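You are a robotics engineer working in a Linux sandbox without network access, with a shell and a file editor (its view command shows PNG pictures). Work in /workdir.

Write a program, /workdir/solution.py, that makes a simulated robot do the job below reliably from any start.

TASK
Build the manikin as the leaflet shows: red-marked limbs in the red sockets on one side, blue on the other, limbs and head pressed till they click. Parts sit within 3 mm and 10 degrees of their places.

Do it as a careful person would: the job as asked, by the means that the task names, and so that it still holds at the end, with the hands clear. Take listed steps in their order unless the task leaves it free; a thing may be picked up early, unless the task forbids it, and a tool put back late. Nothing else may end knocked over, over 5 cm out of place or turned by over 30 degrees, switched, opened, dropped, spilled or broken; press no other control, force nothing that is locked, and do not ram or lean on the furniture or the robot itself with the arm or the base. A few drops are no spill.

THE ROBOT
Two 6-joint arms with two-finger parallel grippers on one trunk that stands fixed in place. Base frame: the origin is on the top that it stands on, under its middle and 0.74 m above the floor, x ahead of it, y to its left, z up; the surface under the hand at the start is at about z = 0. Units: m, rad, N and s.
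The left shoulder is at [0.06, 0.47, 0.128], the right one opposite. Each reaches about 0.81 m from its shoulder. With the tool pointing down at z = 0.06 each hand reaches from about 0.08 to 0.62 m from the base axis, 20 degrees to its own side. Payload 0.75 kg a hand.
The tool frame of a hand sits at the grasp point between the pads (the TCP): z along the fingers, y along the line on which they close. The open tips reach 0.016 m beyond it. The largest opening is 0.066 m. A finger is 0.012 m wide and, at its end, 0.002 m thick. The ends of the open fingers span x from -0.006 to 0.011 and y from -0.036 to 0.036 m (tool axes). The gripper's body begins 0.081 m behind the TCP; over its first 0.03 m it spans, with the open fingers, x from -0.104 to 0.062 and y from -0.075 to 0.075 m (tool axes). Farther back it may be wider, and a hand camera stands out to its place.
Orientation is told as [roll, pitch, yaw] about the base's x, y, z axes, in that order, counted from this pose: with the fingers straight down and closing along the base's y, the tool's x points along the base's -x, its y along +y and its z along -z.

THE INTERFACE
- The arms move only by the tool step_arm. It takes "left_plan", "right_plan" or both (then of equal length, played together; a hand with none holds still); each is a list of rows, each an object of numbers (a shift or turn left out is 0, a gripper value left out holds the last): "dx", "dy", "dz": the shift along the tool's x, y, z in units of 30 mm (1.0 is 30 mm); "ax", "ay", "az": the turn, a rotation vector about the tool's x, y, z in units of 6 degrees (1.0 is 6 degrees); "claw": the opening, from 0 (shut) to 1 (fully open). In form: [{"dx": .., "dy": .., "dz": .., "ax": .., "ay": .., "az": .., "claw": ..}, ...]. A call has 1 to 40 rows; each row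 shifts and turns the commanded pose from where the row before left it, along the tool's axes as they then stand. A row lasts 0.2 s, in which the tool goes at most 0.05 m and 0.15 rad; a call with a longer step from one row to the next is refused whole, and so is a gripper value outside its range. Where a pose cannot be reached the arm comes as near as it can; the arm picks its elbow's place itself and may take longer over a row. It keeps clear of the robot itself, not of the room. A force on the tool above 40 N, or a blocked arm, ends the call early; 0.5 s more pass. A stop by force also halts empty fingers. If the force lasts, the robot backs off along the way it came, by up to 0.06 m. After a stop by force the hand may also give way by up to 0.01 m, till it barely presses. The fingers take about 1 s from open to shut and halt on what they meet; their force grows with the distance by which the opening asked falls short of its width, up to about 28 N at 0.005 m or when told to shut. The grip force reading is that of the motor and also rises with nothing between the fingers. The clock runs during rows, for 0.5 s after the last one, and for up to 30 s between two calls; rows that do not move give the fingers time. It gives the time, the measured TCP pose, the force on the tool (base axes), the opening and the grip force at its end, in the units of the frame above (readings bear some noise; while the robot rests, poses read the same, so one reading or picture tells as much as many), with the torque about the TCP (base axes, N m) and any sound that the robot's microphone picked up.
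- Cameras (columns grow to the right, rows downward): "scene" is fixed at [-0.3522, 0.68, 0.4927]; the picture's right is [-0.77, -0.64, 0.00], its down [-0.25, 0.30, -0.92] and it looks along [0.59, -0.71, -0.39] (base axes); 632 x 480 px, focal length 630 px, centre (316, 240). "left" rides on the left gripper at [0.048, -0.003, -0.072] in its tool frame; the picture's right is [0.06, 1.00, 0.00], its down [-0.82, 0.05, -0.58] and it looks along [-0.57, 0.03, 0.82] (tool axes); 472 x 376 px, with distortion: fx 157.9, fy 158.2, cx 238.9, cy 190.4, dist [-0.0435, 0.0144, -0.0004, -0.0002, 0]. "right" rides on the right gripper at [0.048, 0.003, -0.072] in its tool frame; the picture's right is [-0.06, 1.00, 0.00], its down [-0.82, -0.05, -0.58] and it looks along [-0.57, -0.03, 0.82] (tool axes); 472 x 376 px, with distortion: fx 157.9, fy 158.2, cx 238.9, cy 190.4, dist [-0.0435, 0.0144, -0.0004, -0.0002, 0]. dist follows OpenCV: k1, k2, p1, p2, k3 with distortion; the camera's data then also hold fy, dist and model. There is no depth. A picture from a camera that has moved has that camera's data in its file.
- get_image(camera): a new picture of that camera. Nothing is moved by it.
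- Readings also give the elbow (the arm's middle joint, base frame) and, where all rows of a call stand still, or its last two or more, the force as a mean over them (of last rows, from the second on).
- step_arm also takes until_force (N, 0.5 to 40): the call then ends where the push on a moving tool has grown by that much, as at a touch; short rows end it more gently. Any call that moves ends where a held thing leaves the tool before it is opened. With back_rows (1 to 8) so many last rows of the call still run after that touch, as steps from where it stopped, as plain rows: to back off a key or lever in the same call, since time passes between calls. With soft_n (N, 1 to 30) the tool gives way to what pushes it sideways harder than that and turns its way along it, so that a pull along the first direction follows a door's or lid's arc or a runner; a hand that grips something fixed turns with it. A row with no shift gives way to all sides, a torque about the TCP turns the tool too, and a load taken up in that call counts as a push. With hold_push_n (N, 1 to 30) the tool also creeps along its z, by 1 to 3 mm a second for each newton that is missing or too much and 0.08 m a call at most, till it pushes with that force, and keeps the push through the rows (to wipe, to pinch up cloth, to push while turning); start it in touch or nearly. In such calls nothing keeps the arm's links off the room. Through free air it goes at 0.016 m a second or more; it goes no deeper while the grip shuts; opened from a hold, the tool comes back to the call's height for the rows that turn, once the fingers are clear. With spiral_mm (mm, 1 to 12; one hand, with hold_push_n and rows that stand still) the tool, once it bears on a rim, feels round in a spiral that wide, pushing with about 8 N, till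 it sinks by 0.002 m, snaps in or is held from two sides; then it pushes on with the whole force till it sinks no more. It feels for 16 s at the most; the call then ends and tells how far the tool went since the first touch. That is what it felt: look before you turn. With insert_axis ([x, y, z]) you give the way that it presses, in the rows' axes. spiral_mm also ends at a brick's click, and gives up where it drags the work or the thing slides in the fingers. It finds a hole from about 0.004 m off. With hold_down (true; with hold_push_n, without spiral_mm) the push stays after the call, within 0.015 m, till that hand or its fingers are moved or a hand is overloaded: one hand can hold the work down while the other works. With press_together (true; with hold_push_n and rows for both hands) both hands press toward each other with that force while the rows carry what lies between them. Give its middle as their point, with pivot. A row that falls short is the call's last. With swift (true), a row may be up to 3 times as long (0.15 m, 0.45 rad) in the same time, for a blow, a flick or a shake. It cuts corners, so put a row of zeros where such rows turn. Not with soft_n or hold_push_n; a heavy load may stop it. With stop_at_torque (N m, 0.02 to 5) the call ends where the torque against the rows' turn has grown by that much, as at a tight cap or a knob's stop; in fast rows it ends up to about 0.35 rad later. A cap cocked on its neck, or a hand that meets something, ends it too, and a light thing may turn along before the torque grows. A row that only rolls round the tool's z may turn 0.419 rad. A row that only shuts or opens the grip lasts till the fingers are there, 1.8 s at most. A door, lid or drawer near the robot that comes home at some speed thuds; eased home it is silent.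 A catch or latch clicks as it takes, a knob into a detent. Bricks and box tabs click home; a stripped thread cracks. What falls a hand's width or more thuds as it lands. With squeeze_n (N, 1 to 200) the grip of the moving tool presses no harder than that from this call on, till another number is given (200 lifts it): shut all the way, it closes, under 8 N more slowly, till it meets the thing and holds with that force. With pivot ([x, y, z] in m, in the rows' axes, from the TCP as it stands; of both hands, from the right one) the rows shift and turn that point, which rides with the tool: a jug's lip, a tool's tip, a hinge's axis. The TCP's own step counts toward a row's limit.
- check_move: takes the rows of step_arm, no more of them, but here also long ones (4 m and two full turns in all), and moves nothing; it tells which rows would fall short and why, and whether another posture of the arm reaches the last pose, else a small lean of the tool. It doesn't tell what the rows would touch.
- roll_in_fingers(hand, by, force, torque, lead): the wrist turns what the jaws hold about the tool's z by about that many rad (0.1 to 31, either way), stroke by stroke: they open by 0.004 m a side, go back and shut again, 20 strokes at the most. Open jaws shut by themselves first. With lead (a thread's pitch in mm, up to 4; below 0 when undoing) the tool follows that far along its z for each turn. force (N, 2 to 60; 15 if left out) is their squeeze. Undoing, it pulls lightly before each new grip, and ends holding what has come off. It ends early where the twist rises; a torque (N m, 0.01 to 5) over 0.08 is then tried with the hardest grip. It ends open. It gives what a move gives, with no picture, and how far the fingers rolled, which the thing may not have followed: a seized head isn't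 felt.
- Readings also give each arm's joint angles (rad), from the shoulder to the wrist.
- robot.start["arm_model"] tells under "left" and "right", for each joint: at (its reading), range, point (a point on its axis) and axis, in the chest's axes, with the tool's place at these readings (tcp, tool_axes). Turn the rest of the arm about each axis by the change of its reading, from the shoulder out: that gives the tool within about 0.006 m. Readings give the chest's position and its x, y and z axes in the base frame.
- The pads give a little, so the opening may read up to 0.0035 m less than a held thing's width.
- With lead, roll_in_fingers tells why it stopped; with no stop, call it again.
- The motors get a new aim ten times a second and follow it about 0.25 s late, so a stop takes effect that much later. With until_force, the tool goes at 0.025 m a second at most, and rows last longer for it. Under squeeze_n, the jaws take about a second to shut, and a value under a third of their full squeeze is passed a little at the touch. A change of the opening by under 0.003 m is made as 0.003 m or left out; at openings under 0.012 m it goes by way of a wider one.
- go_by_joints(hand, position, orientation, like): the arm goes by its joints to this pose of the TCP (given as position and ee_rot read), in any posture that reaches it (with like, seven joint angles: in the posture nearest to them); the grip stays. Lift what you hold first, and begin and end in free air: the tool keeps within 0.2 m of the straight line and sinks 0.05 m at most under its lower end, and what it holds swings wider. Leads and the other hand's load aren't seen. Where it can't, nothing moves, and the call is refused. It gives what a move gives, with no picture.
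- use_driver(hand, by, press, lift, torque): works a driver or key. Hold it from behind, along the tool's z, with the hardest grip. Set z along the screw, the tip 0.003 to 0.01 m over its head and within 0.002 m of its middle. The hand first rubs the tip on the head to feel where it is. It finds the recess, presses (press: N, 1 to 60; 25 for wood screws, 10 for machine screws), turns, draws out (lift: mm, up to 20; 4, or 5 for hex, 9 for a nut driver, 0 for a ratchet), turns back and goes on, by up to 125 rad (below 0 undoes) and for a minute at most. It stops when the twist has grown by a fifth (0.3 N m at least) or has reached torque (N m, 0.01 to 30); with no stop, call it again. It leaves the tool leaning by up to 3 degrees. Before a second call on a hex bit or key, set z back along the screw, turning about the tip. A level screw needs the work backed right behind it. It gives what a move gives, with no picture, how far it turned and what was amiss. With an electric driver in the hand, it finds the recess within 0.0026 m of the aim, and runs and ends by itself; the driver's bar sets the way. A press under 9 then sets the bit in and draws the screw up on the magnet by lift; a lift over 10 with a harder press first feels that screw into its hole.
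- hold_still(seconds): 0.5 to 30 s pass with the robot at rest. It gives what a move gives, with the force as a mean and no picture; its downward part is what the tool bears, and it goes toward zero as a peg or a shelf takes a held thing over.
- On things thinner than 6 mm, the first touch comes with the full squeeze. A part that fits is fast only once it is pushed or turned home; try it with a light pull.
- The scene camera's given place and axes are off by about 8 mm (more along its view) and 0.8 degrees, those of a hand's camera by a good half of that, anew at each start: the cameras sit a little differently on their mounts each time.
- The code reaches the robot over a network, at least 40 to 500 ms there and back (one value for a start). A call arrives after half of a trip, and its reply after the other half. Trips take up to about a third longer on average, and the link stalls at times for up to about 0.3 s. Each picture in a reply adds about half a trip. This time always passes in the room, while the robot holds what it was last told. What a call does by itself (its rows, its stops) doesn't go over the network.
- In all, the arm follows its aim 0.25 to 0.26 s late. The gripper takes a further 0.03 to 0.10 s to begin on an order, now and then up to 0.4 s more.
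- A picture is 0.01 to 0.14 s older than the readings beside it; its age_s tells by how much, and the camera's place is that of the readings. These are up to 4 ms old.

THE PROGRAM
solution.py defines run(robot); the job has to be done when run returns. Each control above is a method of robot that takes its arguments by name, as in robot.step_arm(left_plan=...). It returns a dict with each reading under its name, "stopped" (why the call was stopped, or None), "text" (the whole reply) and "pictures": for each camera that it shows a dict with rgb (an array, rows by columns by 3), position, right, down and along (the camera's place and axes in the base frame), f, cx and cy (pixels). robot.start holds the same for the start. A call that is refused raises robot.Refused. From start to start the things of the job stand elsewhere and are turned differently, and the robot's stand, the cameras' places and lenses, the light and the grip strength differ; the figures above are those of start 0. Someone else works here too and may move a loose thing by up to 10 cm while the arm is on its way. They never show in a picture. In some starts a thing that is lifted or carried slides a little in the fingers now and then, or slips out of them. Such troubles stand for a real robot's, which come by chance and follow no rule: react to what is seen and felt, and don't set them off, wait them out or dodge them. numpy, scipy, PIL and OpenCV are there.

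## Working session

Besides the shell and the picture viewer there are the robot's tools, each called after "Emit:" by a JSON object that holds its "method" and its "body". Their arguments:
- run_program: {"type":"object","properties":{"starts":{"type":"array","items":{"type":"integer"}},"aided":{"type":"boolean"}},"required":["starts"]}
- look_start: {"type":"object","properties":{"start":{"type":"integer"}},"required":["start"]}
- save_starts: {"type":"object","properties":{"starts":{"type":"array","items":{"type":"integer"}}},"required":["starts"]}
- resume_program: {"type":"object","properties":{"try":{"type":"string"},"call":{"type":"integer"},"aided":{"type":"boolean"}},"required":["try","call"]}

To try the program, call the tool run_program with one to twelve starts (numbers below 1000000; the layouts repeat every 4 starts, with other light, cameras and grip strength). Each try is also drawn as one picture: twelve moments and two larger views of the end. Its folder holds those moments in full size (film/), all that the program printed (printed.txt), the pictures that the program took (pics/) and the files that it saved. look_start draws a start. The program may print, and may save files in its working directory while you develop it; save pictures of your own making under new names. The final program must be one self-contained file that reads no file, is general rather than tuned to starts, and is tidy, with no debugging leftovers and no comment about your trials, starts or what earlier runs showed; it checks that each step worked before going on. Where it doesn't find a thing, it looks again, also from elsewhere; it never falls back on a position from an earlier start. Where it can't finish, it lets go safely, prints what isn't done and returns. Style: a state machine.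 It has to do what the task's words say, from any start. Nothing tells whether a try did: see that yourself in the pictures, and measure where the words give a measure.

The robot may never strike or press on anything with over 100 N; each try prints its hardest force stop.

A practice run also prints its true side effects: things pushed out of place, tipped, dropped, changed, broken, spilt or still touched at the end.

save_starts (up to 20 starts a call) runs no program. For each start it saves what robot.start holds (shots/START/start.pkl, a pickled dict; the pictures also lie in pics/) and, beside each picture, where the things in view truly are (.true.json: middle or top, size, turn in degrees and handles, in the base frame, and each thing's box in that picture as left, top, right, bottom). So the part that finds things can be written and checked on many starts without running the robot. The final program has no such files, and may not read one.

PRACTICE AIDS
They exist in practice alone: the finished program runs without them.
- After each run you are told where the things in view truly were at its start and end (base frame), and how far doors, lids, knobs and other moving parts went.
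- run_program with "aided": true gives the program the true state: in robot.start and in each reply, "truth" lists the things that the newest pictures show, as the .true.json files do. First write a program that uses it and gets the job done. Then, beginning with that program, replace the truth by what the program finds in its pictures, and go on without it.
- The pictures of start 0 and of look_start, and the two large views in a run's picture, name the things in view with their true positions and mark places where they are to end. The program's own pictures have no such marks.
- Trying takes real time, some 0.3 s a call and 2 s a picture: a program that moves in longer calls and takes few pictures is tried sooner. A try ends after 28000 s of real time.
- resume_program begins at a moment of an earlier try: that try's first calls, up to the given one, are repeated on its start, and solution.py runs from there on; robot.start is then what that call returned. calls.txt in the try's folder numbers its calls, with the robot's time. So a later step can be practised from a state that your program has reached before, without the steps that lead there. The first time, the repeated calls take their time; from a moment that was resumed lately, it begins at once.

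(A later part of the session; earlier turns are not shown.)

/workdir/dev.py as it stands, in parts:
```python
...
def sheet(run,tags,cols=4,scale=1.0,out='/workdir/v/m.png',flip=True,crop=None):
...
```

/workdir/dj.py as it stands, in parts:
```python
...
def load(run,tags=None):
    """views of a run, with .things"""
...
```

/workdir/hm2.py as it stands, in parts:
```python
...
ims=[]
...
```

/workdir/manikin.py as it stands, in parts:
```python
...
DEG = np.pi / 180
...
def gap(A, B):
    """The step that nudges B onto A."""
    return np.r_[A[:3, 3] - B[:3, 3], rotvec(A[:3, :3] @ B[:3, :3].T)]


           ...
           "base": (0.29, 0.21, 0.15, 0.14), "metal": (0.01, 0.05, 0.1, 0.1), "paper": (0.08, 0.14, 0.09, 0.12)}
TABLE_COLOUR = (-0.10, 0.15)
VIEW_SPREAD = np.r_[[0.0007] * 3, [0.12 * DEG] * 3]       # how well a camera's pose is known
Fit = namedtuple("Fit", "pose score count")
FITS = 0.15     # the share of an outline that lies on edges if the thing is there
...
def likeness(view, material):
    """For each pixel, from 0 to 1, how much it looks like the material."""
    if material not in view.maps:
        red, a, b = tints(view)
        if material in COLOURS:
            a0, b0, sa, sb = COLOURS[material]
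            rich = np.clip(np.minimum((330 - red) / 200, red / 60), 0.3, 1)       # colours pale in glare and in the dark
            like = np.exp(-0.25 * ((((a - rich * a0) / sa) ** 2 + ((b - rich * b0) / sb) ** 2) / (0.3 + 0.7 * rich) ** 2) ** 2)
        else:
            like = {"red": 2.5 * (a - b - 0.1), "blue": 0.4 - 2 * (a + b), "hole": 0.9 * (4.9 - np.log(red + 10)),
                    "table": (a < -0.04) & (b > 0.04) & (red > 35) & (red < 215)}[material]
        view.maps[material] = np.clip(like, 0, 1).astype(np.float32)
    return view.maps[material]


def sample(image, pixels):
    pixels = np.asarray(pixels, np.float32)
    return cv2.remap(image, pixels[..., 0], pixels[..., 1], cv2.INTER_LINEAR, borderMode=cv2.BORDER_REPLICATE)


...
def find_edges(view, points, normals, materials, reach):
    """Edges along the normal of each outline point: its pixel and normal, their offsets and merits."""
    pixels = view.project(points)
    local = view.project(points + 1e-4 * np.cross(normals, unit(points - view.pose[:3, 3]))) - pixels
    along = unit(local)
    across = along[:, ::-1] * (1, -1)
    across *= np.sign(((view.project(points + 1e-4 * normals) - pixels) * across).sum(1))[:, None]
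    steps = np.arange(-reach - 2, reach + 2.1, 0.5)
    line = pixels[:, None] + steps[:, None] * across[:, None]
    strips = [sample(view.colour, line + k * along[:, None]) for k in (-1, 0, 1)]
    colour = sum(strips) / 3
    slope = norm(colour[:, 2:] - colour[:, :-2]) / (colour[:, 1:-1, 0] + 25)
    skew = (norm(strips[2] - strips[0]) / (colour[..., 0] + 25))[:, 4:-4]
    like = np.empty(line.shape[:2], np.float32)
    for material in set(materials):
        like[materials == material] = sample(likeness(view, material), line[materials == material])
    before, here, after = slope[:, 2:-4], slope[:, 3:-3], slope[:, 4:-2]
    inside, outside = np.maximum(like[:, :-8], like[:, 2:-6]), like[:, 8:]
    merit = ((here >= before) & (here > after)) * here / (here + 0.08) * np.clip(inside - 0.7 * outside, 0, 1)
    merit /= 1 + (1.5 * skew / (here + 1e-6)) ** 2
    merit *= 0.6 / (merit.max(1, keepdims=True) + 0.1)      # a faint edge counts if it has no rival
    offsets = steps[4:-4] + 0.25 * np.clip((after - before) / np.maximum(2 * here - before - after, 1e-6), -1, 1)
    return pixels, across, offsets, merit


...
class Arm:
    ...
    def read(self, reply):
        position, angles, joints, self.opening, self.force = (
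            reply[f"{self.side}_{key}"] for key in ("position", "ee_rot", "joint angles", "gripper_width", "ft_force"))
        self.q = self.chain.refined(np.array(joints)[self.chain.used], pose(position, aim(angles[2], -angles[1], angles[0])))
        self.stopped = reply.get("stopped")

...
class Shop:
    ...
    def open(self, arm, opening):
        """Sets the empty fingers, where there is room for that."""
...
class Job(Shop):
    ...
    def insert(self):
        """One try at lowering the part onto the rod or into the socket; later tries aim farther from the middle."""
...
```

View /workdir/runs/040_start60/film.png

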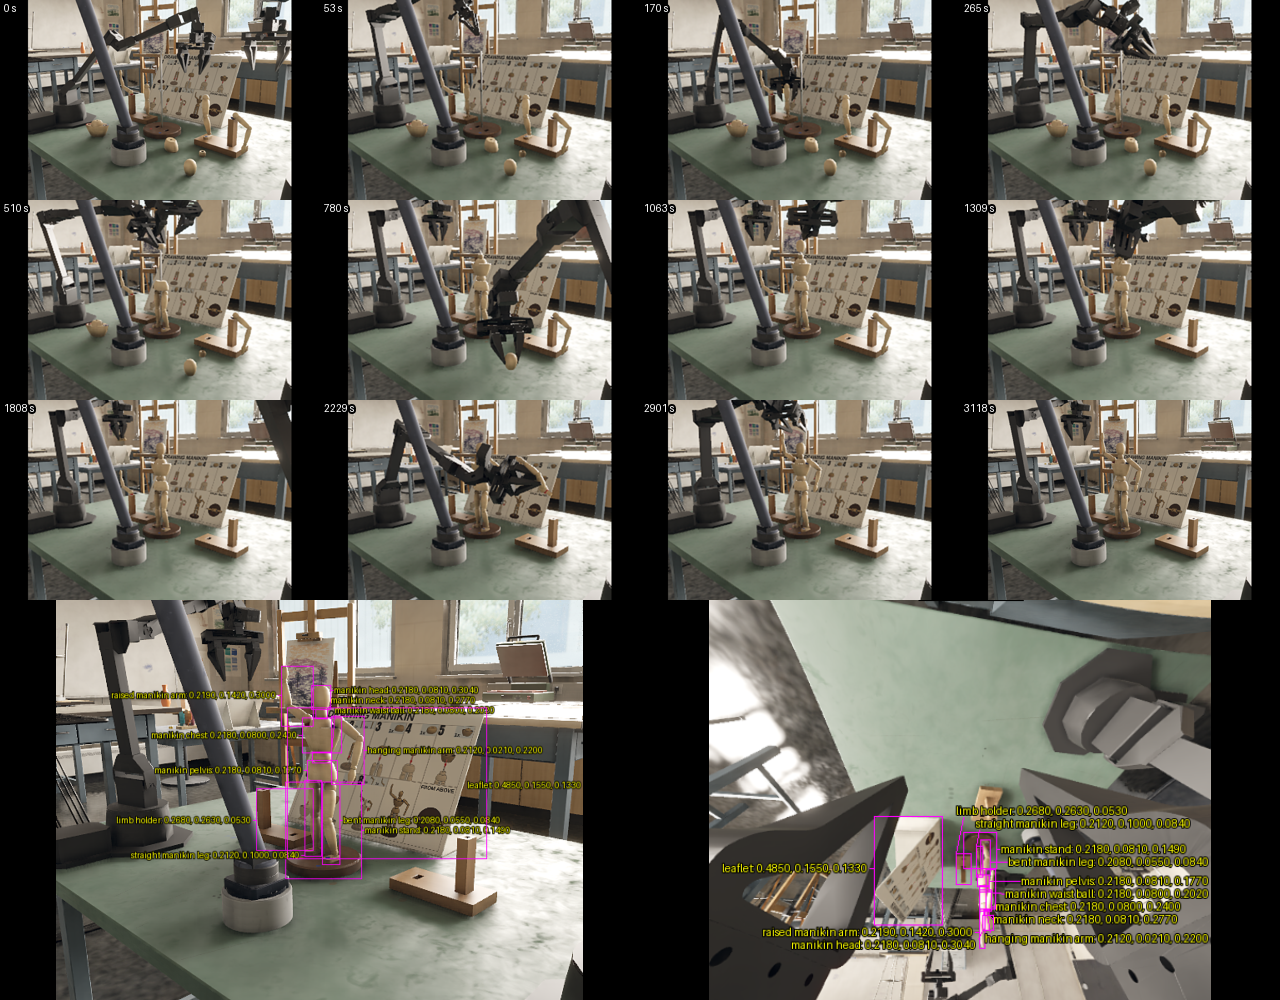

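View /workdir/runs/040_start66/film.png

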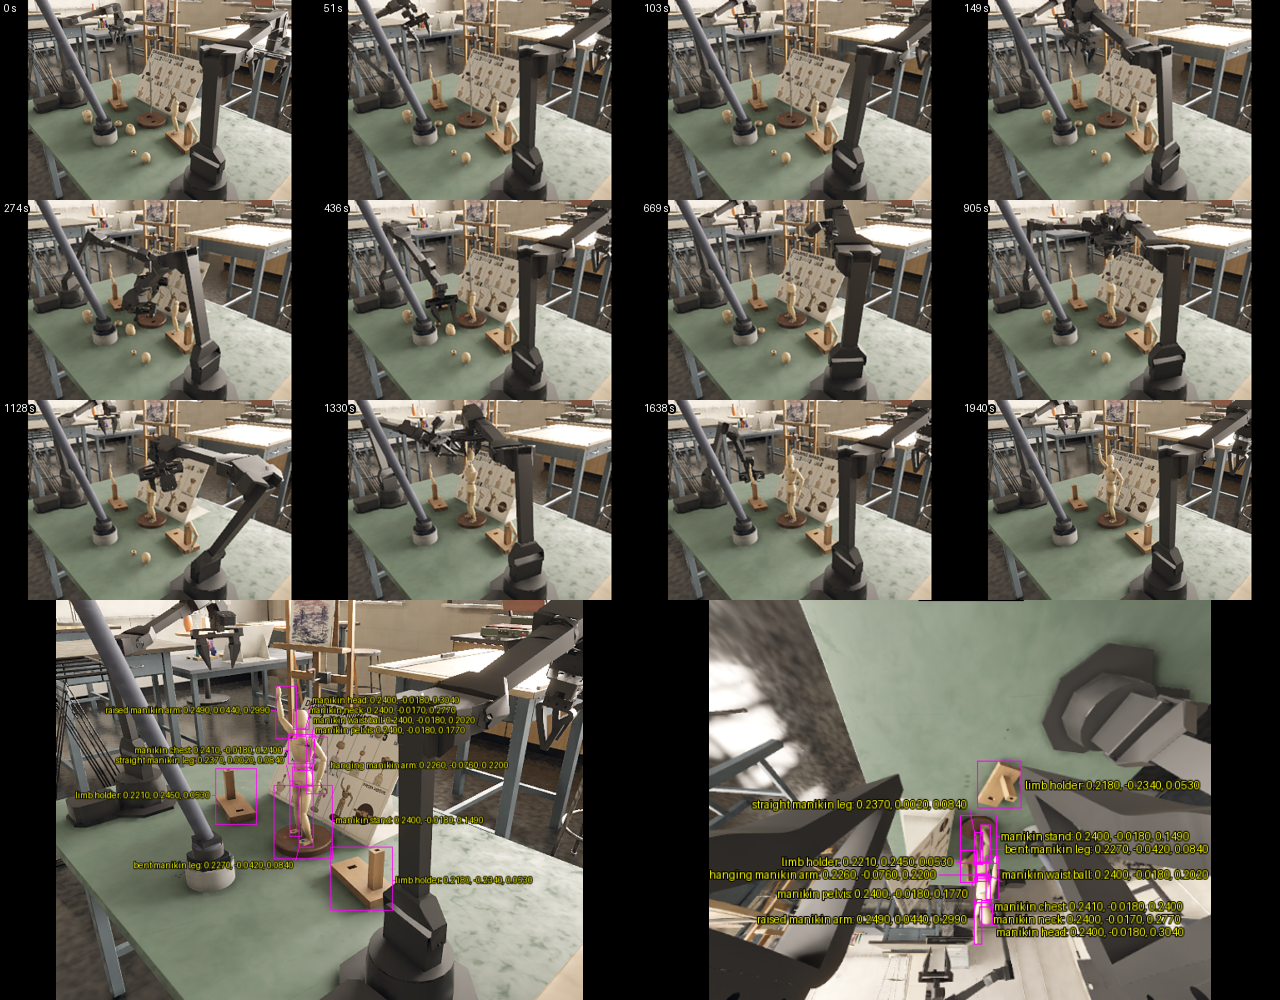

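```bash
cd /workdir && cat src/20_camera.py && sed -n 1,84p src/15_shapes.py; uptime; grep -n "lru_cache" -A1 src/*.py
```

```text
# ---------------------------------------------------------------- pictures and calibration

# How far a rig may be from what is told: each joint's zero, the camera on its mount, and the arm's foot on the table.
RIG_SPREAD = np.r_[[2 * DEG] * 6, [0.005] * 3, [0.6 * DEG] * 3, [0.002] * 3, [0.25 * DEG] * 3]


class Rig:
    """An arm with its camera: what the readings say, and how the truth differs from that."""

    def __init__(self, start, side):
        self.side = side
        self.chain = Chain(start, side)
        self.told_mount = inv(self.chain.tool) @ told_pose(start["pictures"][side])
        self.limits = self.chain.limits + (0.06, -0.06)
        self.limits[2, 0] = 0.45        # the elbow stays bent
        self.cast = np.zeros(2)         # the tint of the light and the camera
        self.correct(np.zeros_like(RIG_SPREAD))

    def correct(self, errors):
        self.errors = errors
        self.mount = nudged(self.told_mount, errors[6:12])
        self.motion = nudged(pose(self.chain.points[1]), errors[12:]) @ pose(-self.chain.points[1])
        self.true = self.chain.changed(errors[:6], self.motion)

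    def tool(self, q):
        return self.true.forward(q)[0]

    def solve(self, target, near):
        """The joint readings at which the tool truly is at the target, or None; no joint goes farther past a limit."""
        q = self.true.solve(target, near)
        return q if q is not None and self.excess(q) <= self.excess(near) else None

    def excess(self, q):
        return np.abs(q - np.clip(q, *self.limits.T)).max()

    def postures(self, target):
        return [q for q in (q - self.errors[:6] for q in self.chain.postures(inv(self.motion) @ target)) if not self.excess(q)]

    def camera_jacobian(self, q):
        """How the camera's pose changes with the errors."""
        T, points, axes = self.true.forward(q)
        eye, R = (T @ self.mount)[:3, 3], T[:3, :3]
        J = np.zeros((6, len(self.errors)))
        J[:3, :6], J[3:, :6] = np.cross(axes, eye - points).T, axes.T
        J[:3, 6:9], J[3:, 9:12] = R, R
        J[:, 12:], J[:3, 15:] = np.eye(6), np.cross(np.eye(3), eye - self.chain.points[1]).T
        return J


def told_pose(picture):
    return pose(picture["position"], axes_matrix([picture[k] for k in ("right", "down", "along")]))


class View:
    """One picture of a hand camera."""

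    def __init__(self, picture, rig, q, opening):
        self.rig, self.opening = rig, opening
        self.rgb = np.asarray(picture["rgb"], np.uint8)
        self.size = np.array(self.rgb.shape[1::-1])
        self.focal = np.array([picture["f"], picture.get("fy", picture["f"])])
        self.centre = np.array([picture["cx"], picture["cy"]]) - 0.5
        self.dist = np.array(picture.get("dist", np.zeros(5)), float)
        self.q = rig.chain.refined(q, told_pose(picture) @ inv(rig.told_mount))
        red, green, blue = np.moveaxis(self.rgb.astype(np.float32), -1, 0)
        self.colour = np.dstack([(red + green + blue) / 3, 1.5 * (red - green), green - blue])
        self.maps, self.other_arm = {}, []
        self.tools = {}     # where each hand was
        self.then = {}      # for things in a hand, what takes them back to where they were
        self.place()

    def place(self):
        self.tool = self.rig.tool(self.q)
        self.pose = self.tool @ self.rig.mount
        self.fingers = hand_things(self.tool, self.opening)[:2]

    def pixels(self, points):
        """Pixel places of points given in the camera's frame."""
        depth = np.maximum(points[..., 2], 0.2 * norm(points[..., :2]) + 1e-6)
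        x, y = points[..., 0] / depth, points[..., 1] / depth
        k1, k2, p1, p2, k3 = self.dist
        r = x * x + y * y
        s = np.minimum(r, 4.0)
        radial = 1 + s * (k1 + s * (k2 + s * k3))
        return np.stack([x * radial + 2 * p1 * x * y + p2 * (r + 2 * x * x),
                         y * radial + 2 * p2 * x * y + p1 * (r + 2 * y * y)], -1) * self.focal + self.centre

    def project(self, points):
        return self.pixels(apply(inv(self.pose), points))

    def contains(self, points, margin=5):
        local = apply(inv(self.pose), points)
        pixels = self.pixels(local)
        return (local[..., 2] > 0.01) & (pixels > margin).all(-1) & (pixels < self.size - 1 - margin).all(-1)

    def rays(self, pixels):
        """Directions of pixels in the camera's frame."""
        flat = ((np.asarray(pixels, float) - self.centre) / self.focal).reshape(-1, 1, 2)
        flat = cv2.undistortPoints(flat, np.eye(3), self.dist)[:, 0]
        return unit(np.c_[flat, np.ones(len(flat))])


def free_pixels(view, things, margin=0):
    """1 where none of the things shows, nor anything within so many pixels of them."""
    mask = np.ones(view.rgb.shape[:2], np.uint8)
    for thing in things:
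        for solid in thing.solids:
            points = apply(inv(view.pose) @ thing.pose, solid.surface(thing.spacing))
            if points[:, 2].max() > 0:
                corners = cv2.convexHull(view.pixels(points[points[:, 2] > 0]).astype(np.float32))
                cv2.fillConvexPoly(mask, np.round(corners).astype(np.int32), 0)
    return cv2.erode(mask, np.ones((2 * margin + 1,) * 2))


def find_features(view):
    sift = cv2.SIFT_create(1200, contrastThreshold=0.012, enable_precise_upscale=True)
    points, looks = sift.detectAndCompute(cv2.cvtColor(view.rgb, cv2.COLOR_RGB2GRAY), free_pixels(view, view.fingers, 8))
    if len(points) < 10:
        return None
    pixels = np.array([point.pt for point in points])
    return pixels, view.rays(pixels), np.sqrt(looks / looks.sum(1, keepdims=True))


def match_features(first, second, baseline, slack):
    """Index pairs of features that look alike and whose rays, given in the base frame, miss each other by less than an angle."""
    (rays, looks), (other_rays, other_looks) = first, second
    planes = unit(np.cross(baseline, rays))
    meeting = (np.abs(planes @ other_rays.T) < slack) & (other_rays @ baseline < (rays @ baseline)[:, None] + slack)
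    likeness = np.where(meeting, looks @ other_looks.T, 0.7)
    best = likeness.argmax(1)
    top = -np.partition(-likeness, 1, axis=1)[:, :2]
    mutual = likeness.argmax(0)[best] == np.arange(len(best))
    i = np.flatnonzero(mutual & (1 - top[:, 0] < 0.5 * (1 - top[:, 1])))
    return zip(i, best[i])


def feature_tracks(views, features, slack):
    """Sightings of points that show in several views: view index, point index, pixel, ray."""
    parent = {}

    def root(key):
        while parent.setdefault(key, key) != key:
            key = parent[key]
        return key

    turned = [(rays @ view.pose[:3, :3].T, looks) for view, (_, rays, looks) in zip(views, features)]
    for i, view in enumerate(views):
        for j, other in enumerate(views[:i]):
            if view.pose[:3, 2] @ other.pose[:3, 2] > 0.2:
                for a, b in match_features(turned[i], turned[j], unit((other.pose - view.pose)[:3, 3]), slack):
                    parent[root((i, a))] = root((j, b))
    groups = {}
    for key in list(parent):
        groups.setdefault(root(key), []).append(key)
    tracks = [g for g in groups.values() if 3 <= len(g) == len({i for i, _ in g})]
    return [np.array(column) for column in zip(*[
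        (i, n, features[i][0][k], features[i][1][k]) for n, track in enumerate(tracks) for i, k in track])]


def calibrate(views, rigs):
    """Finds the rigs' errors from features that show in several views; tells whether enough of them agree."""
    found = [(view, features) for view, features in zip(views, map(find_features, views)) if features]
    views, features, count = [view for view, _ in found], [features for _, features in found], 0
    for slack, scales in ((0.2, (16, 8, 4, 2, 1, 0.5)), (0.015, (1, 0.5, 0.4))):
        sightings = feature_tracks(views, features, slack)
        count = adjust(views, rigs, sightings, scales) if sightings else 0
    for rig in rigs:
        if count > 400:
            rig.cast = measure_cast([view for view in views if view.rig is rig])
        else:
            rig.correct(np.zeros_like(RIG_SPREAD))
    return count > 400


def adjust(views, rigs, sightings, scales):
    """Bundle adjustment, forgiving misses of ever fewer pixels; gives the number of sightings that fit."""
    seen_by, point, pixels, rays = sightings
    cameras = np.array([view.pose for view in views])
    n_views, n_points, n_seen = len(views), point.max() + 1, len(point)
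    first = np.unique(point, return_index=True)[1]
    anchors = cameras[seen_by[first], :3, 3]
    directions = np.einsum("nij,nj->ni", cameras[seen_by[first], :3, :3], rays[first])
    groups = [np.flatnonzero(seen_by == i) for i in range(n_views)]

    def misses(offsets):
        local = np.einsum("nji,nj->ni", cameras[seen_by, :3, :3], offsets)
        out = np.empty((n_seen, 2))
        for view, group in zip(views, groups):
            out[group] = view.pixels(local[group]) - pixels[group]
        return out

    def offsets_at(nearness):
        return directions[point] + nearness[point, None] * (anchors[point] - cameras[seen_by, :3, 3])

    trials = np.array([0.1, 0.3, 0.6, 1, 1.5, 2, 3, 4, 6, 8])
    costs = [np.bincount(point, np.minimum(norm(misses(offsets_at(np.full(n_points, t)))), 40)) for t in trials]
    nearness = trials[np.argmin(costs, 0)]

    size = len(RIG_SPREAD)
    n_free = 6 * n_views + size * len(rigs)
    wobble = np.r_[[0.0003] * 3, [0.06 * DEG] * 3]
    spread = np.tile(RIG_SPREAD, len(rigs))
    lines = np.arange(2 * n_seen).reshape(-1, 2, 1)

    def blocks(values, index, width):
        places = index[:, None, None] * values.shape[2] + np.arange(values.shape[2])
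        line, place = np.broadcast_arrays(lines, places)
        return sparse.csr_matrix((values.ravel(), (line.ravel(), place.ravel())), (2 * n_seen, width))

    for scale in np.repeat(scales, 4):
        offsets = offsets_at(nearness)
        miss = misses(offsets)
        weight = (norm(miss) < 5 * scale) / np.sqrt(1 + (norm(miss) / scale) ** 2) / 0.4
        slope = np.stack([misses(offsets + 1e-6 * e) - miss for e in np.eye(3)], -1) * 1e6 * weight[:, None, None]
        across = unit(np.cross(directions, [0.3, 0.2, 1.0]))
        across = np.stack([across, np.cross(directions, across)], -1)
        baseline = anchors[point] - cameras[seen_by, :3, 3]
        A = blocks(np.concatenate([-slope * nearness[point, None, None], np.cross(slope, offsets[:, None])], -1),
                   seen_by, n_free)
        B = blocks(slope @ np.concatenate([across[point], baseline[..., None]], -1), point, 3 * n_points)
        residual = (miss * weight[:, None]).ravel()
        D = (B.T @ B + sparse.diags(np.tile([9, 9, 0.25], n_points))).tobsr((3, 3))
        D.data = np.linalg.inv(D.data)
        AB = A.T @ B
        H = (A.T @ A - AB @ D @ AB.T).toarray()
        g = A.T @ residual - AB @ (D @ (B.T @ residual))

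        ties, slack = np.zeros((6 * n_views, n_free)), np.zeros(6 * n_views)
        for i, view in enumerate(views):
            rows, at = slice(6 * i, 6 * i + 6), 6 * n_views + size * rigs.index(view.rig)
            ties[rows, rows] = np.diag(1 / wobble)
            ties[rows, at:at + size] = -view.rig.camera_jacobian(view.q) / wobble[:, None]
            slack[rows] = gap(cameras[i], view.pose) / wobble
        H += ties.T @ ties + np.diag(np.r_[np.zeros(6 * n_views), spread ** -2])
        g += ties.T @ slack + np.r_[np.zeros(6 * n_views), np.concatenate([r.errors for r in rigs]) / spread ** 2]

        step = -np.linalg.solve(H, g)
        moves = -(D @ (B.T @ residual + AB.T @ step)).reshape(-1, 3)
        directions = directions + np.einsum("nij,nj->ni", across, moves[:, :2])
        nearness = np.clip(nearness + moves[:, 2], -0.1, 15)
        for rig, change in zip(rigs, step[6 * n_views:].reshape(-1, size)):
            rig.correct(rig.errors + change)
        for i, view in enumerate(views):
            cameras[i] = nudged(cameras[i], step[6 * i:6 * i + 6])
            view.place()
    return int((norm(misses(offsets_at(nearness))) < 1).sum())


# ---------------------------------------------------------------- convex solids

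class Solid:
    """A convex body of one material."""

    def __init__(self, vertices, material):
        self.vertices, self.material = np.asarray(vertices, float), material
        hull = ConvexHull(self.vertices)
        self.facets, self.volume = hull.equations, hull.volume
        self.planes = self.facets[np.unique(self.facets.round(6), axis=0, return_index=True)[1]]
        this, corner = np.nonzero(hull.neighbors > np.arange(len(self.facets))[:, None])
        self.edge_facets = np.c_[this, hull.neighbors[this, corner]]
        self.edges = np.c_[hull.simplices[this, (corner + 1) % 3], hull.simplices[this, (corner + 2) % 3]]
        self.middle = (self.vertices.min(0) + self.vertices.max(0)) / 2
        self.radius = norm(self.vertices - self.middle).max()

    def distance(self, points):
        """A lower bound of the distance of each point; below zero inside."""
        return (points @ self.planes[:, :3].T + self.planes[:, 3]).max(-1)

    def outline(self, eye, spacing):
        """Points on the outline seen from the eye, an angle of spacing apart, with outward normals."""
        front = (self.facets[:, :3] @ eye + self.facets[:, 3] > 0)[self.edge_facets]
        ends = self.edges[front[:, 0] != front[:, 1]]
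        a, b = self.vertices[ends[:, 0]], self.vertices[ends[:, 1]]
        normals = np.cross(unit(a - eye), unit(b - eye))
        spans = norm(normals) / spacing
        normals = unit(normals) * np.sign((normals * (a - self.vertices.mean(0))).sum(1))[:, None]
        total = np.cumsum(spans)
        marks = np.arange(0.5, spans.sum())
        k = np.searchsorted(total, marks)
        share = ((total[k] - marks) / spans[k])[:, None]
        return a[k] + share * (b[k] - a[k]), normals[k]

    def entry(self, eye, directions):
        """How far each unit ray from the eye runs till it enters; infinite if it misses."""
        out = np.full(len(directions), np.inf)
        near = np.flatnonzero(norm(np.cross(directions, self.middle - eye)) < self.radius)
        if len(near):
            slope = directions[near] @ self.planes[:, :3].T + 1e-12
            run = -(self.planes[:, :3] @ eye + self.planes[:, 3]) / slope
            enter, leave = np.where(slope < 0, run, 0).max(1), np.where(slope > 0, run, np.inf).min(1)
            out[near] = np.where(enter < leave, enter, np.inf)
        return out

    @lru_cache(200)
    def surface(self, spacing):
        """Points that cover the surface."""
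        a, b = self.vertices[self.edges[:, 0]], self.vertices[self.edges[:, 1]]
        shares = np.linspace(0, 1, int(norm(b - a).max() / spacing) + 2)[:, None, None]
        axes = [np.arange(low, high + spacing, spacing) for low, high in zip(self.vertices.min(0), self.vertices.max(0))]
        grid = np.stack(np.meshgrid(*axes), -1).reshape(-1, 3)
        heights = grid @ self.planes[:, :3].T + self.planes[:, 3]
        depth = heights.max(1)
        skin = (grid - depth[:, None] * self.planes[heights.argmax(1), :3])[(depth <= 0) & (depth > -spacing)]
        points = np.vstack([(a + shares * (b - a)).reshape(-1, 3), skin])
        return points[np.unique(np.round(points / spacing), axis=0, return_index=True)[1]]


def loft(rings, at=(0, 0, 0), sides=24):
    """Vertices of a stack of ellipses, each given as (z, radius) or (z, x radius, y radius)."""
    turn = np.arange(sides) * 2 * np.pi / sides
    return np.vstack([np.c_[ring[1] * np.cos(turn), ring[-1] * np.sin(turn), np.full(sides, ring[0])]
                      for ring in rings]) + at


def block(slices, at=(0, 0, 0)):
    """Vertices of a stack of rectangles, each given as (z, half length in x, half length in y)."""
    return np.array([(i * x, j * y, z) for z, x, y in slices for i in (-1, 1) for j in (-1, 1)], float) + at


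def ball(centre, radius):
    return loft([(radius * np.sin(a), radius * np.cos(a)) for a in np.linspace(-80, 80, 9) * DEG], centre, 18)


def barrel(start, end, rings):
    """Vertices of a loft along the line from start to end; a ring's z is its share of that line."""
    line = np.subtract(end, start)
    z = unit(line)
    x = unit(np.cross([0, 1, 0], z))
    body = loft([(ring[0] * norm(line), *ring[1:]) for ring in rings], sides=18)
    return body @ np.array([x, np.cross(z, x), z]) + start
 23:54:20 up 1 day, 11:29,  0 users,  load average: 0.00, 0.05, 0.95
src/10_geometry.py:13:from functools import lru_cache
src/10_geometry.py-14-from itertools import islice, product
--
src/15_shapes.py:48:    @lru_cache(200)
src/15_shapes.py-49-    def surface(self, spacing):
--
src/40_grasp.py:40:    @lru_cache
src/40_grasp.py-41-    def grasps(self, spare):
```

```bash
cd /workdir && export OMP_NUM_THREADS=1 && cat > sheet.py <<'E'
import sys,glob,os,cv2,numpy as np
run,t0,t1,step=sys.argv[1],float(sys.argv[2]),float(sys.argv[3]),int(sys.argv[4]); side=sys.argv[5] if len(sys.argv)>5 else ''
T={int(l.split()[0]):float(l.split()[1]) for l in open(f'runs/{run}/calls.txt')} if os.path.exists(f'runs/{run}/calls.txt') else {}
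F=sorted((int(os.path.basename(f).split('_')[0]),f) for f in glob.glob(f'runs/{run}/pics/*{side}.png'))
F=[(n,f) for n,f in F if n and t0<=T.get(n,n)<=t1][::step]; ims=[]
for n,f in F[:48]:
    im=np.ascontiguousarray(cv2.resize(cv2.imread(f),(236,188),interpolation=cv2.INTER_AREA)[::-1,::-1]); cv2.putText(im,'%d %s %.0fs'%(n,f.split('_')[-1][0],T.get(n,0)),(2,14),0,.5,(0,255,255),1); ims.append(im)
c=8 if len(ims)>30 else 6
while len(ims)%c: ims.append(ims[0]*0)
cv2.imwrite('v/sheet.png',np.vstack([np.hstack(ims[i:i+c]) for i in range(0,len(ims),c)])); print(len(F))
E
python sheet.py 040_start60 1080 1560 1 right; cat runs/040_start60/pics/010_left.json | head -c 600
```

```text
43
{"position": [0.3057, 0.2453, 0.429], "right": [0.6892, -0.7246, 0.01], "down": [-0.6591, -0.6211, 0.4241], "along": [-0.301, -0.2989, -0.9056], "f": 157.9, "cx": 238.9, "cy": 190.4, "fy": 158.2, "dist": [-0.0435, 0.0144, -0.0004, -0.0002, 0], "model": "radial", "age_s": 0.015}
```

View /workdir/v/sheet.png

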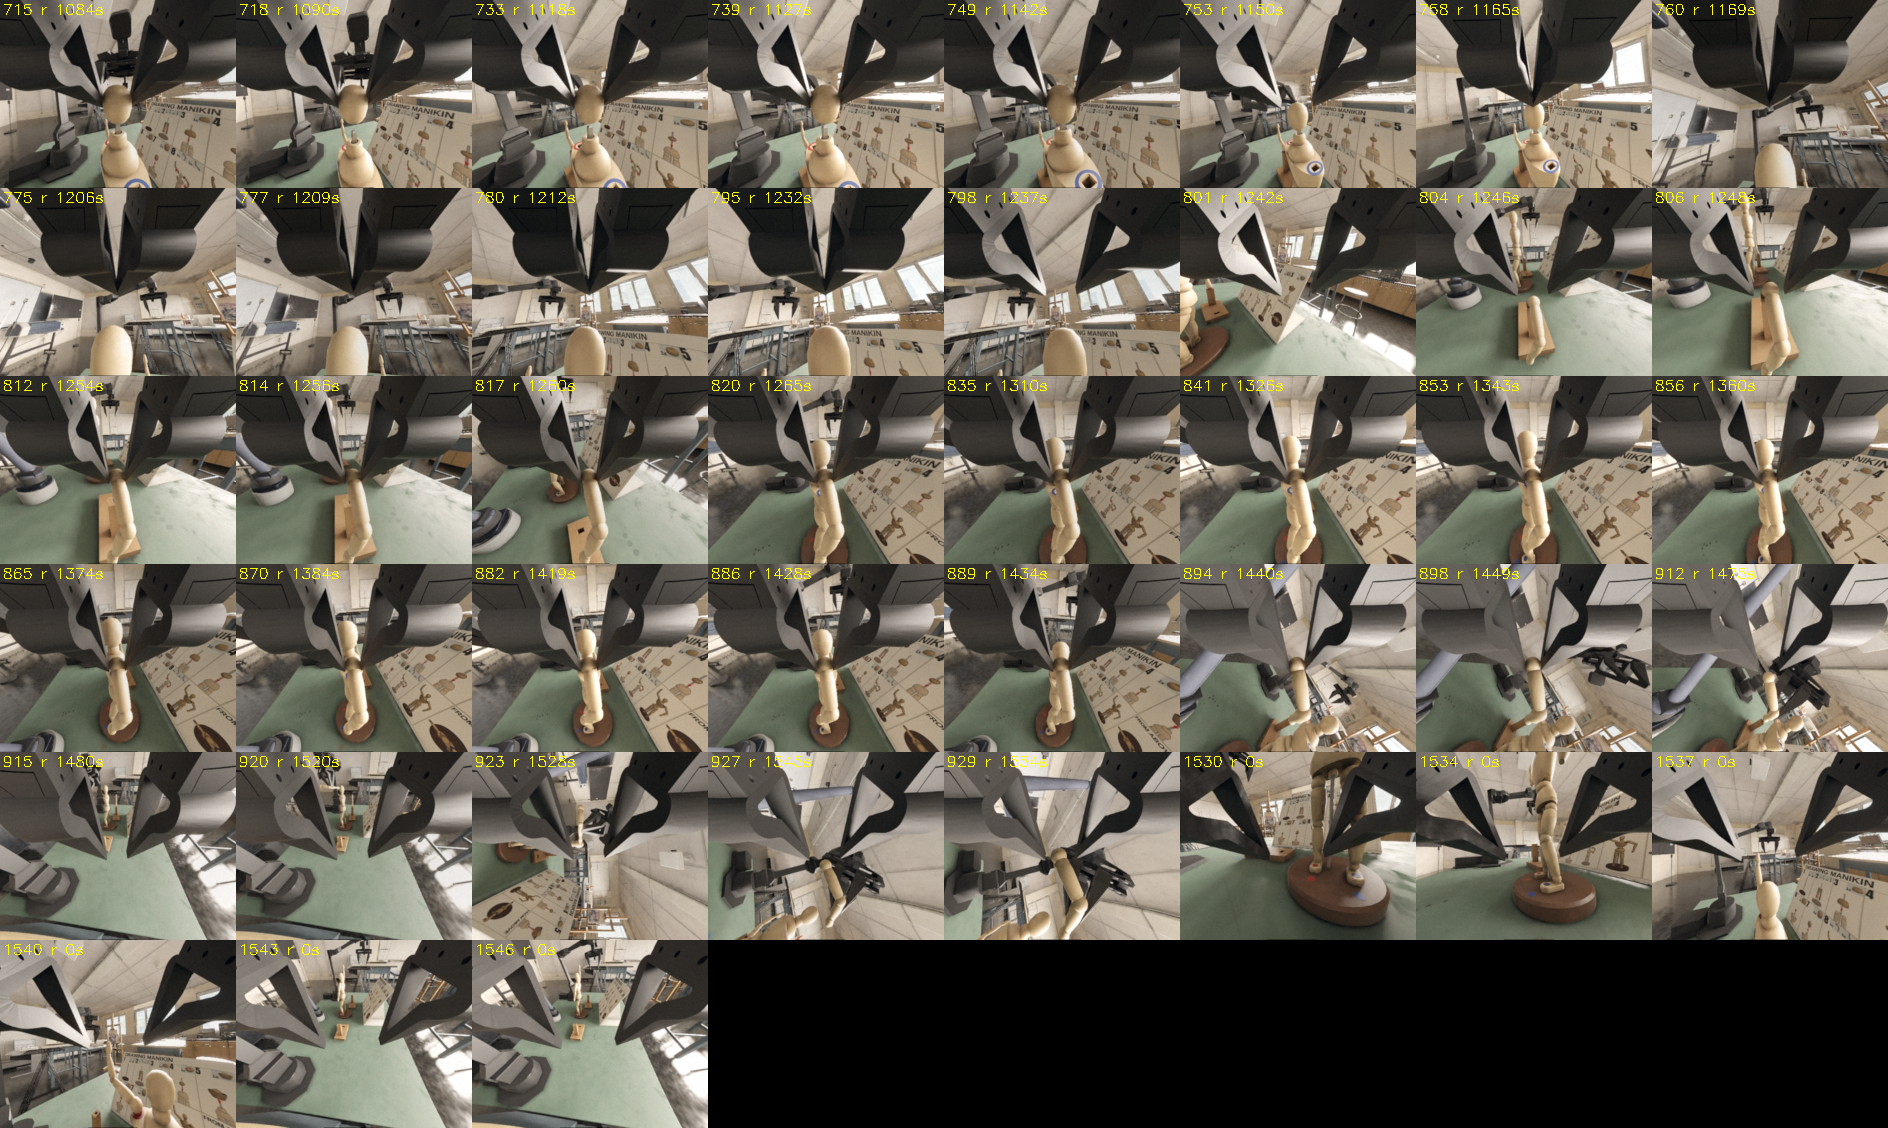

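```bash
cd /workdir && export OMP_NUM_THREADS=1 && python sheet.py 040_start60 1556 2480 2
```

```text
70
```

View /workdir/v/sheet.png

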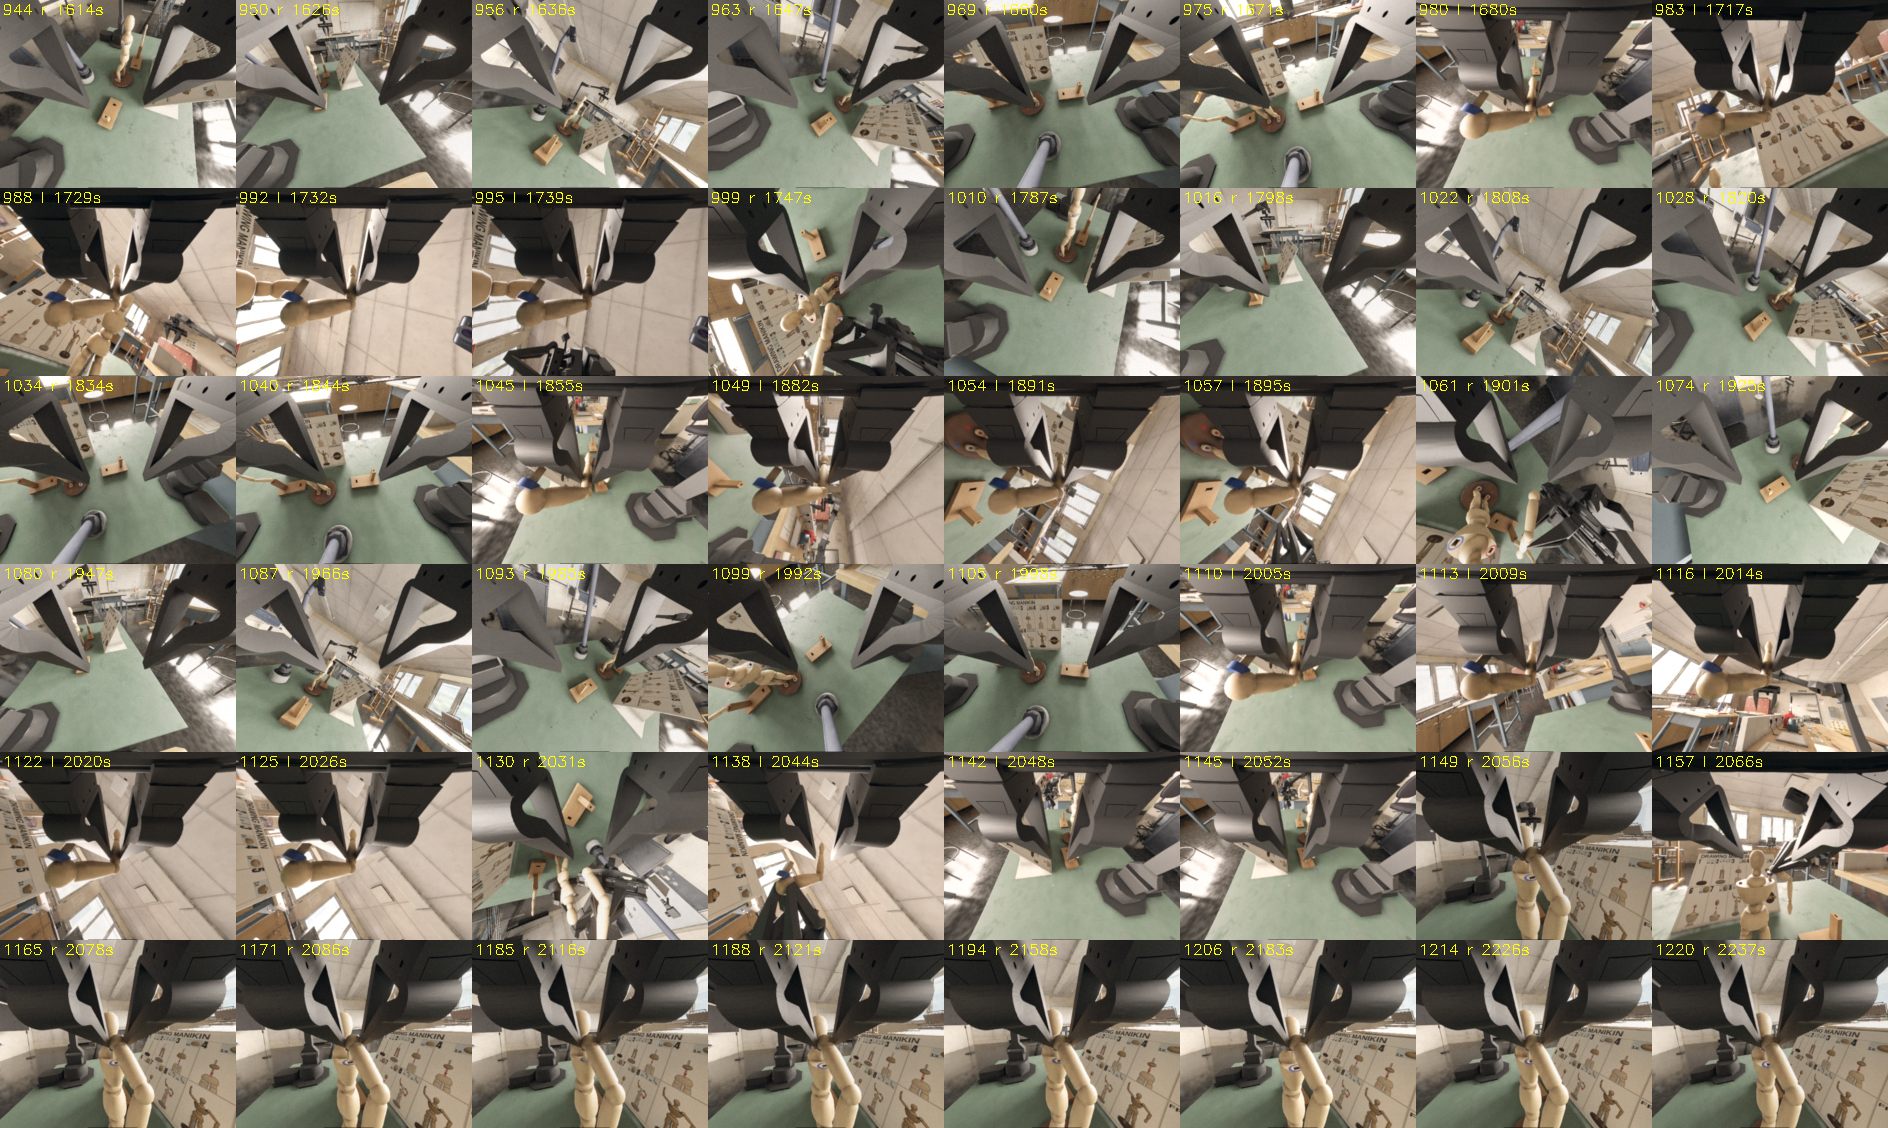

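```bash
cd /workdir && export OMP_NUM_THREADS=1 && grep -n "\.colour\|\.maps" src/*.py && cat > /tmp/e.py <<'E'
def rep(f,a,b):
    s=open(f).read(); assert s.count(a)==1,(f,a); open(f,'w').write(s.replace(a,b))
rep('src/20_camera.py','''        red, green, blue = np.moveaxis(self.rgb.astype(np.float32), -1, 0)
        self.colour = np.dstack([(red + green + blue) / 3, 1.5 * (red - green), green - blue])
''','')
rep('src/25_fit.py','''        view.maps[material] = np.clip(like, 0, 1).astype(np.float32)
    return view.maps[material]
''','''        view.maps[material] = np.round(255 * np.clip(like, 0, 1)).astype(np.uint8)
    return view.maps[material] / np.float32(255)
''')
rep('src/25_fit.py','''    strips = [sample(view.colour, line + k * along[:, None]) for k in (-1, 0, 1)]
''','''    rgb = view.rgb.astype(np.float32)
    strips = [sample(rgb, line + k * along[:, None]) @ CONTRASTS for k in (-1, 0, 1)]
''')
rep('src/25_fit.py','''TABLE_COLOUR = (-0.10, 0.15)
''','''TABLE_COLOUR = (-0.10, 0.15)
CONTRASTS = np.float32([(1 / 3, 1 / 3, 1 / 3), (1.5, -1.5, 0), (0, 1, -1)]).T     # brightness, red less green, green less blue
''')
E
python /tmp/e.py && python build.py && python mem.py manikin && python - <<'E'
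import pickle,sys; sys.path.insert(0,'/workdir')
from manikin import *
A,B=(pickle.load(open('/tmp/P_%s.pkl'%n,'rb')) for n in('solution_v2','manikin'))
for k in A: print(k,(gap(A[k],B[k])*([1e3]*3+[1/DEG]*3)).round(2))
E
```

```text
src/20_camera.py:68:        self.colour = np.dstack([(red + green + blue) / 3, 1.5 * (red - green), green - blue])
src/20_camera.py:69:        self.maps, self.other_arm = {}, []
src/25_fit.py:27:    if material not in view.maps:
src/25_fit.py:36:        view.maps[material] = np.clip(like, 0, 1).astype(np.float32)
src/25_fit.py:37:    return view.maps[material]
src/25_fit.py:78:    strips = [sample(view.colour, line + k * along[:, None]) for k in (-1, 0, 1)]
python         now   16 peak   16 MB  t0
libs           now   77 peak   77 MB  t0
module         now   90 peak   91 MB  t0
room           now  112 peak  116 MB  t0
views          now  112 peak  112 MB  t1
calibrate      now  151 peak  167 MB  t5
[]
locate         now  187 peak  212 MB  t19
seek           now  187 peak  187 MB  t19
choose         now  187 peak  187 MB  t20
views 2        now  187 peak  187 MB  t20
locate 2       now  169 peak  220 MB  t34
fallen         now  169 peak  223 MB  t41
fallen limb    now  224 peak  224 MB  t58
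stand [-0.01  0.    0.    0.   -0.   -0.  ]
leaflet [ 0. -0. -0.  0.  0. -0.]
red holder [-0.  0. -0.  0.  0.  0.]
blue holder [ 0.02 -0.    0.02 -0.    0.    0.  ]
red leg [ 0.  0. -0.  0.  0.  0.]
blue leg [ 0.02 -0.    0.02 -0.    0.    0.  ]
pelvis [-0.    0.    0.    0.    0.    0.01]
waist [-0. -0.  0. -0.  0.  0.]
chest [-0.01  0.    0.   -0.   -0.    0.  ]
neck [ 0. -0. -0. -0. -0. -0.]
head [ 0. -0. -0. -0.  0. -0.]
red arm [-0. -0. -0.  0.  0.  0.]
blue arm [ 0.02 -0.01  0.02 -0.    0.    0.  ]
trunk [0. 0. 0. 0. 0. 0.]
unknown [0. 0. 0. 0. 0. 0.]
f [-0.  0. -0.  0.  0.  0.]
g [-0.01 -0.01  0.01  0.03  0.02 -0.03]
```

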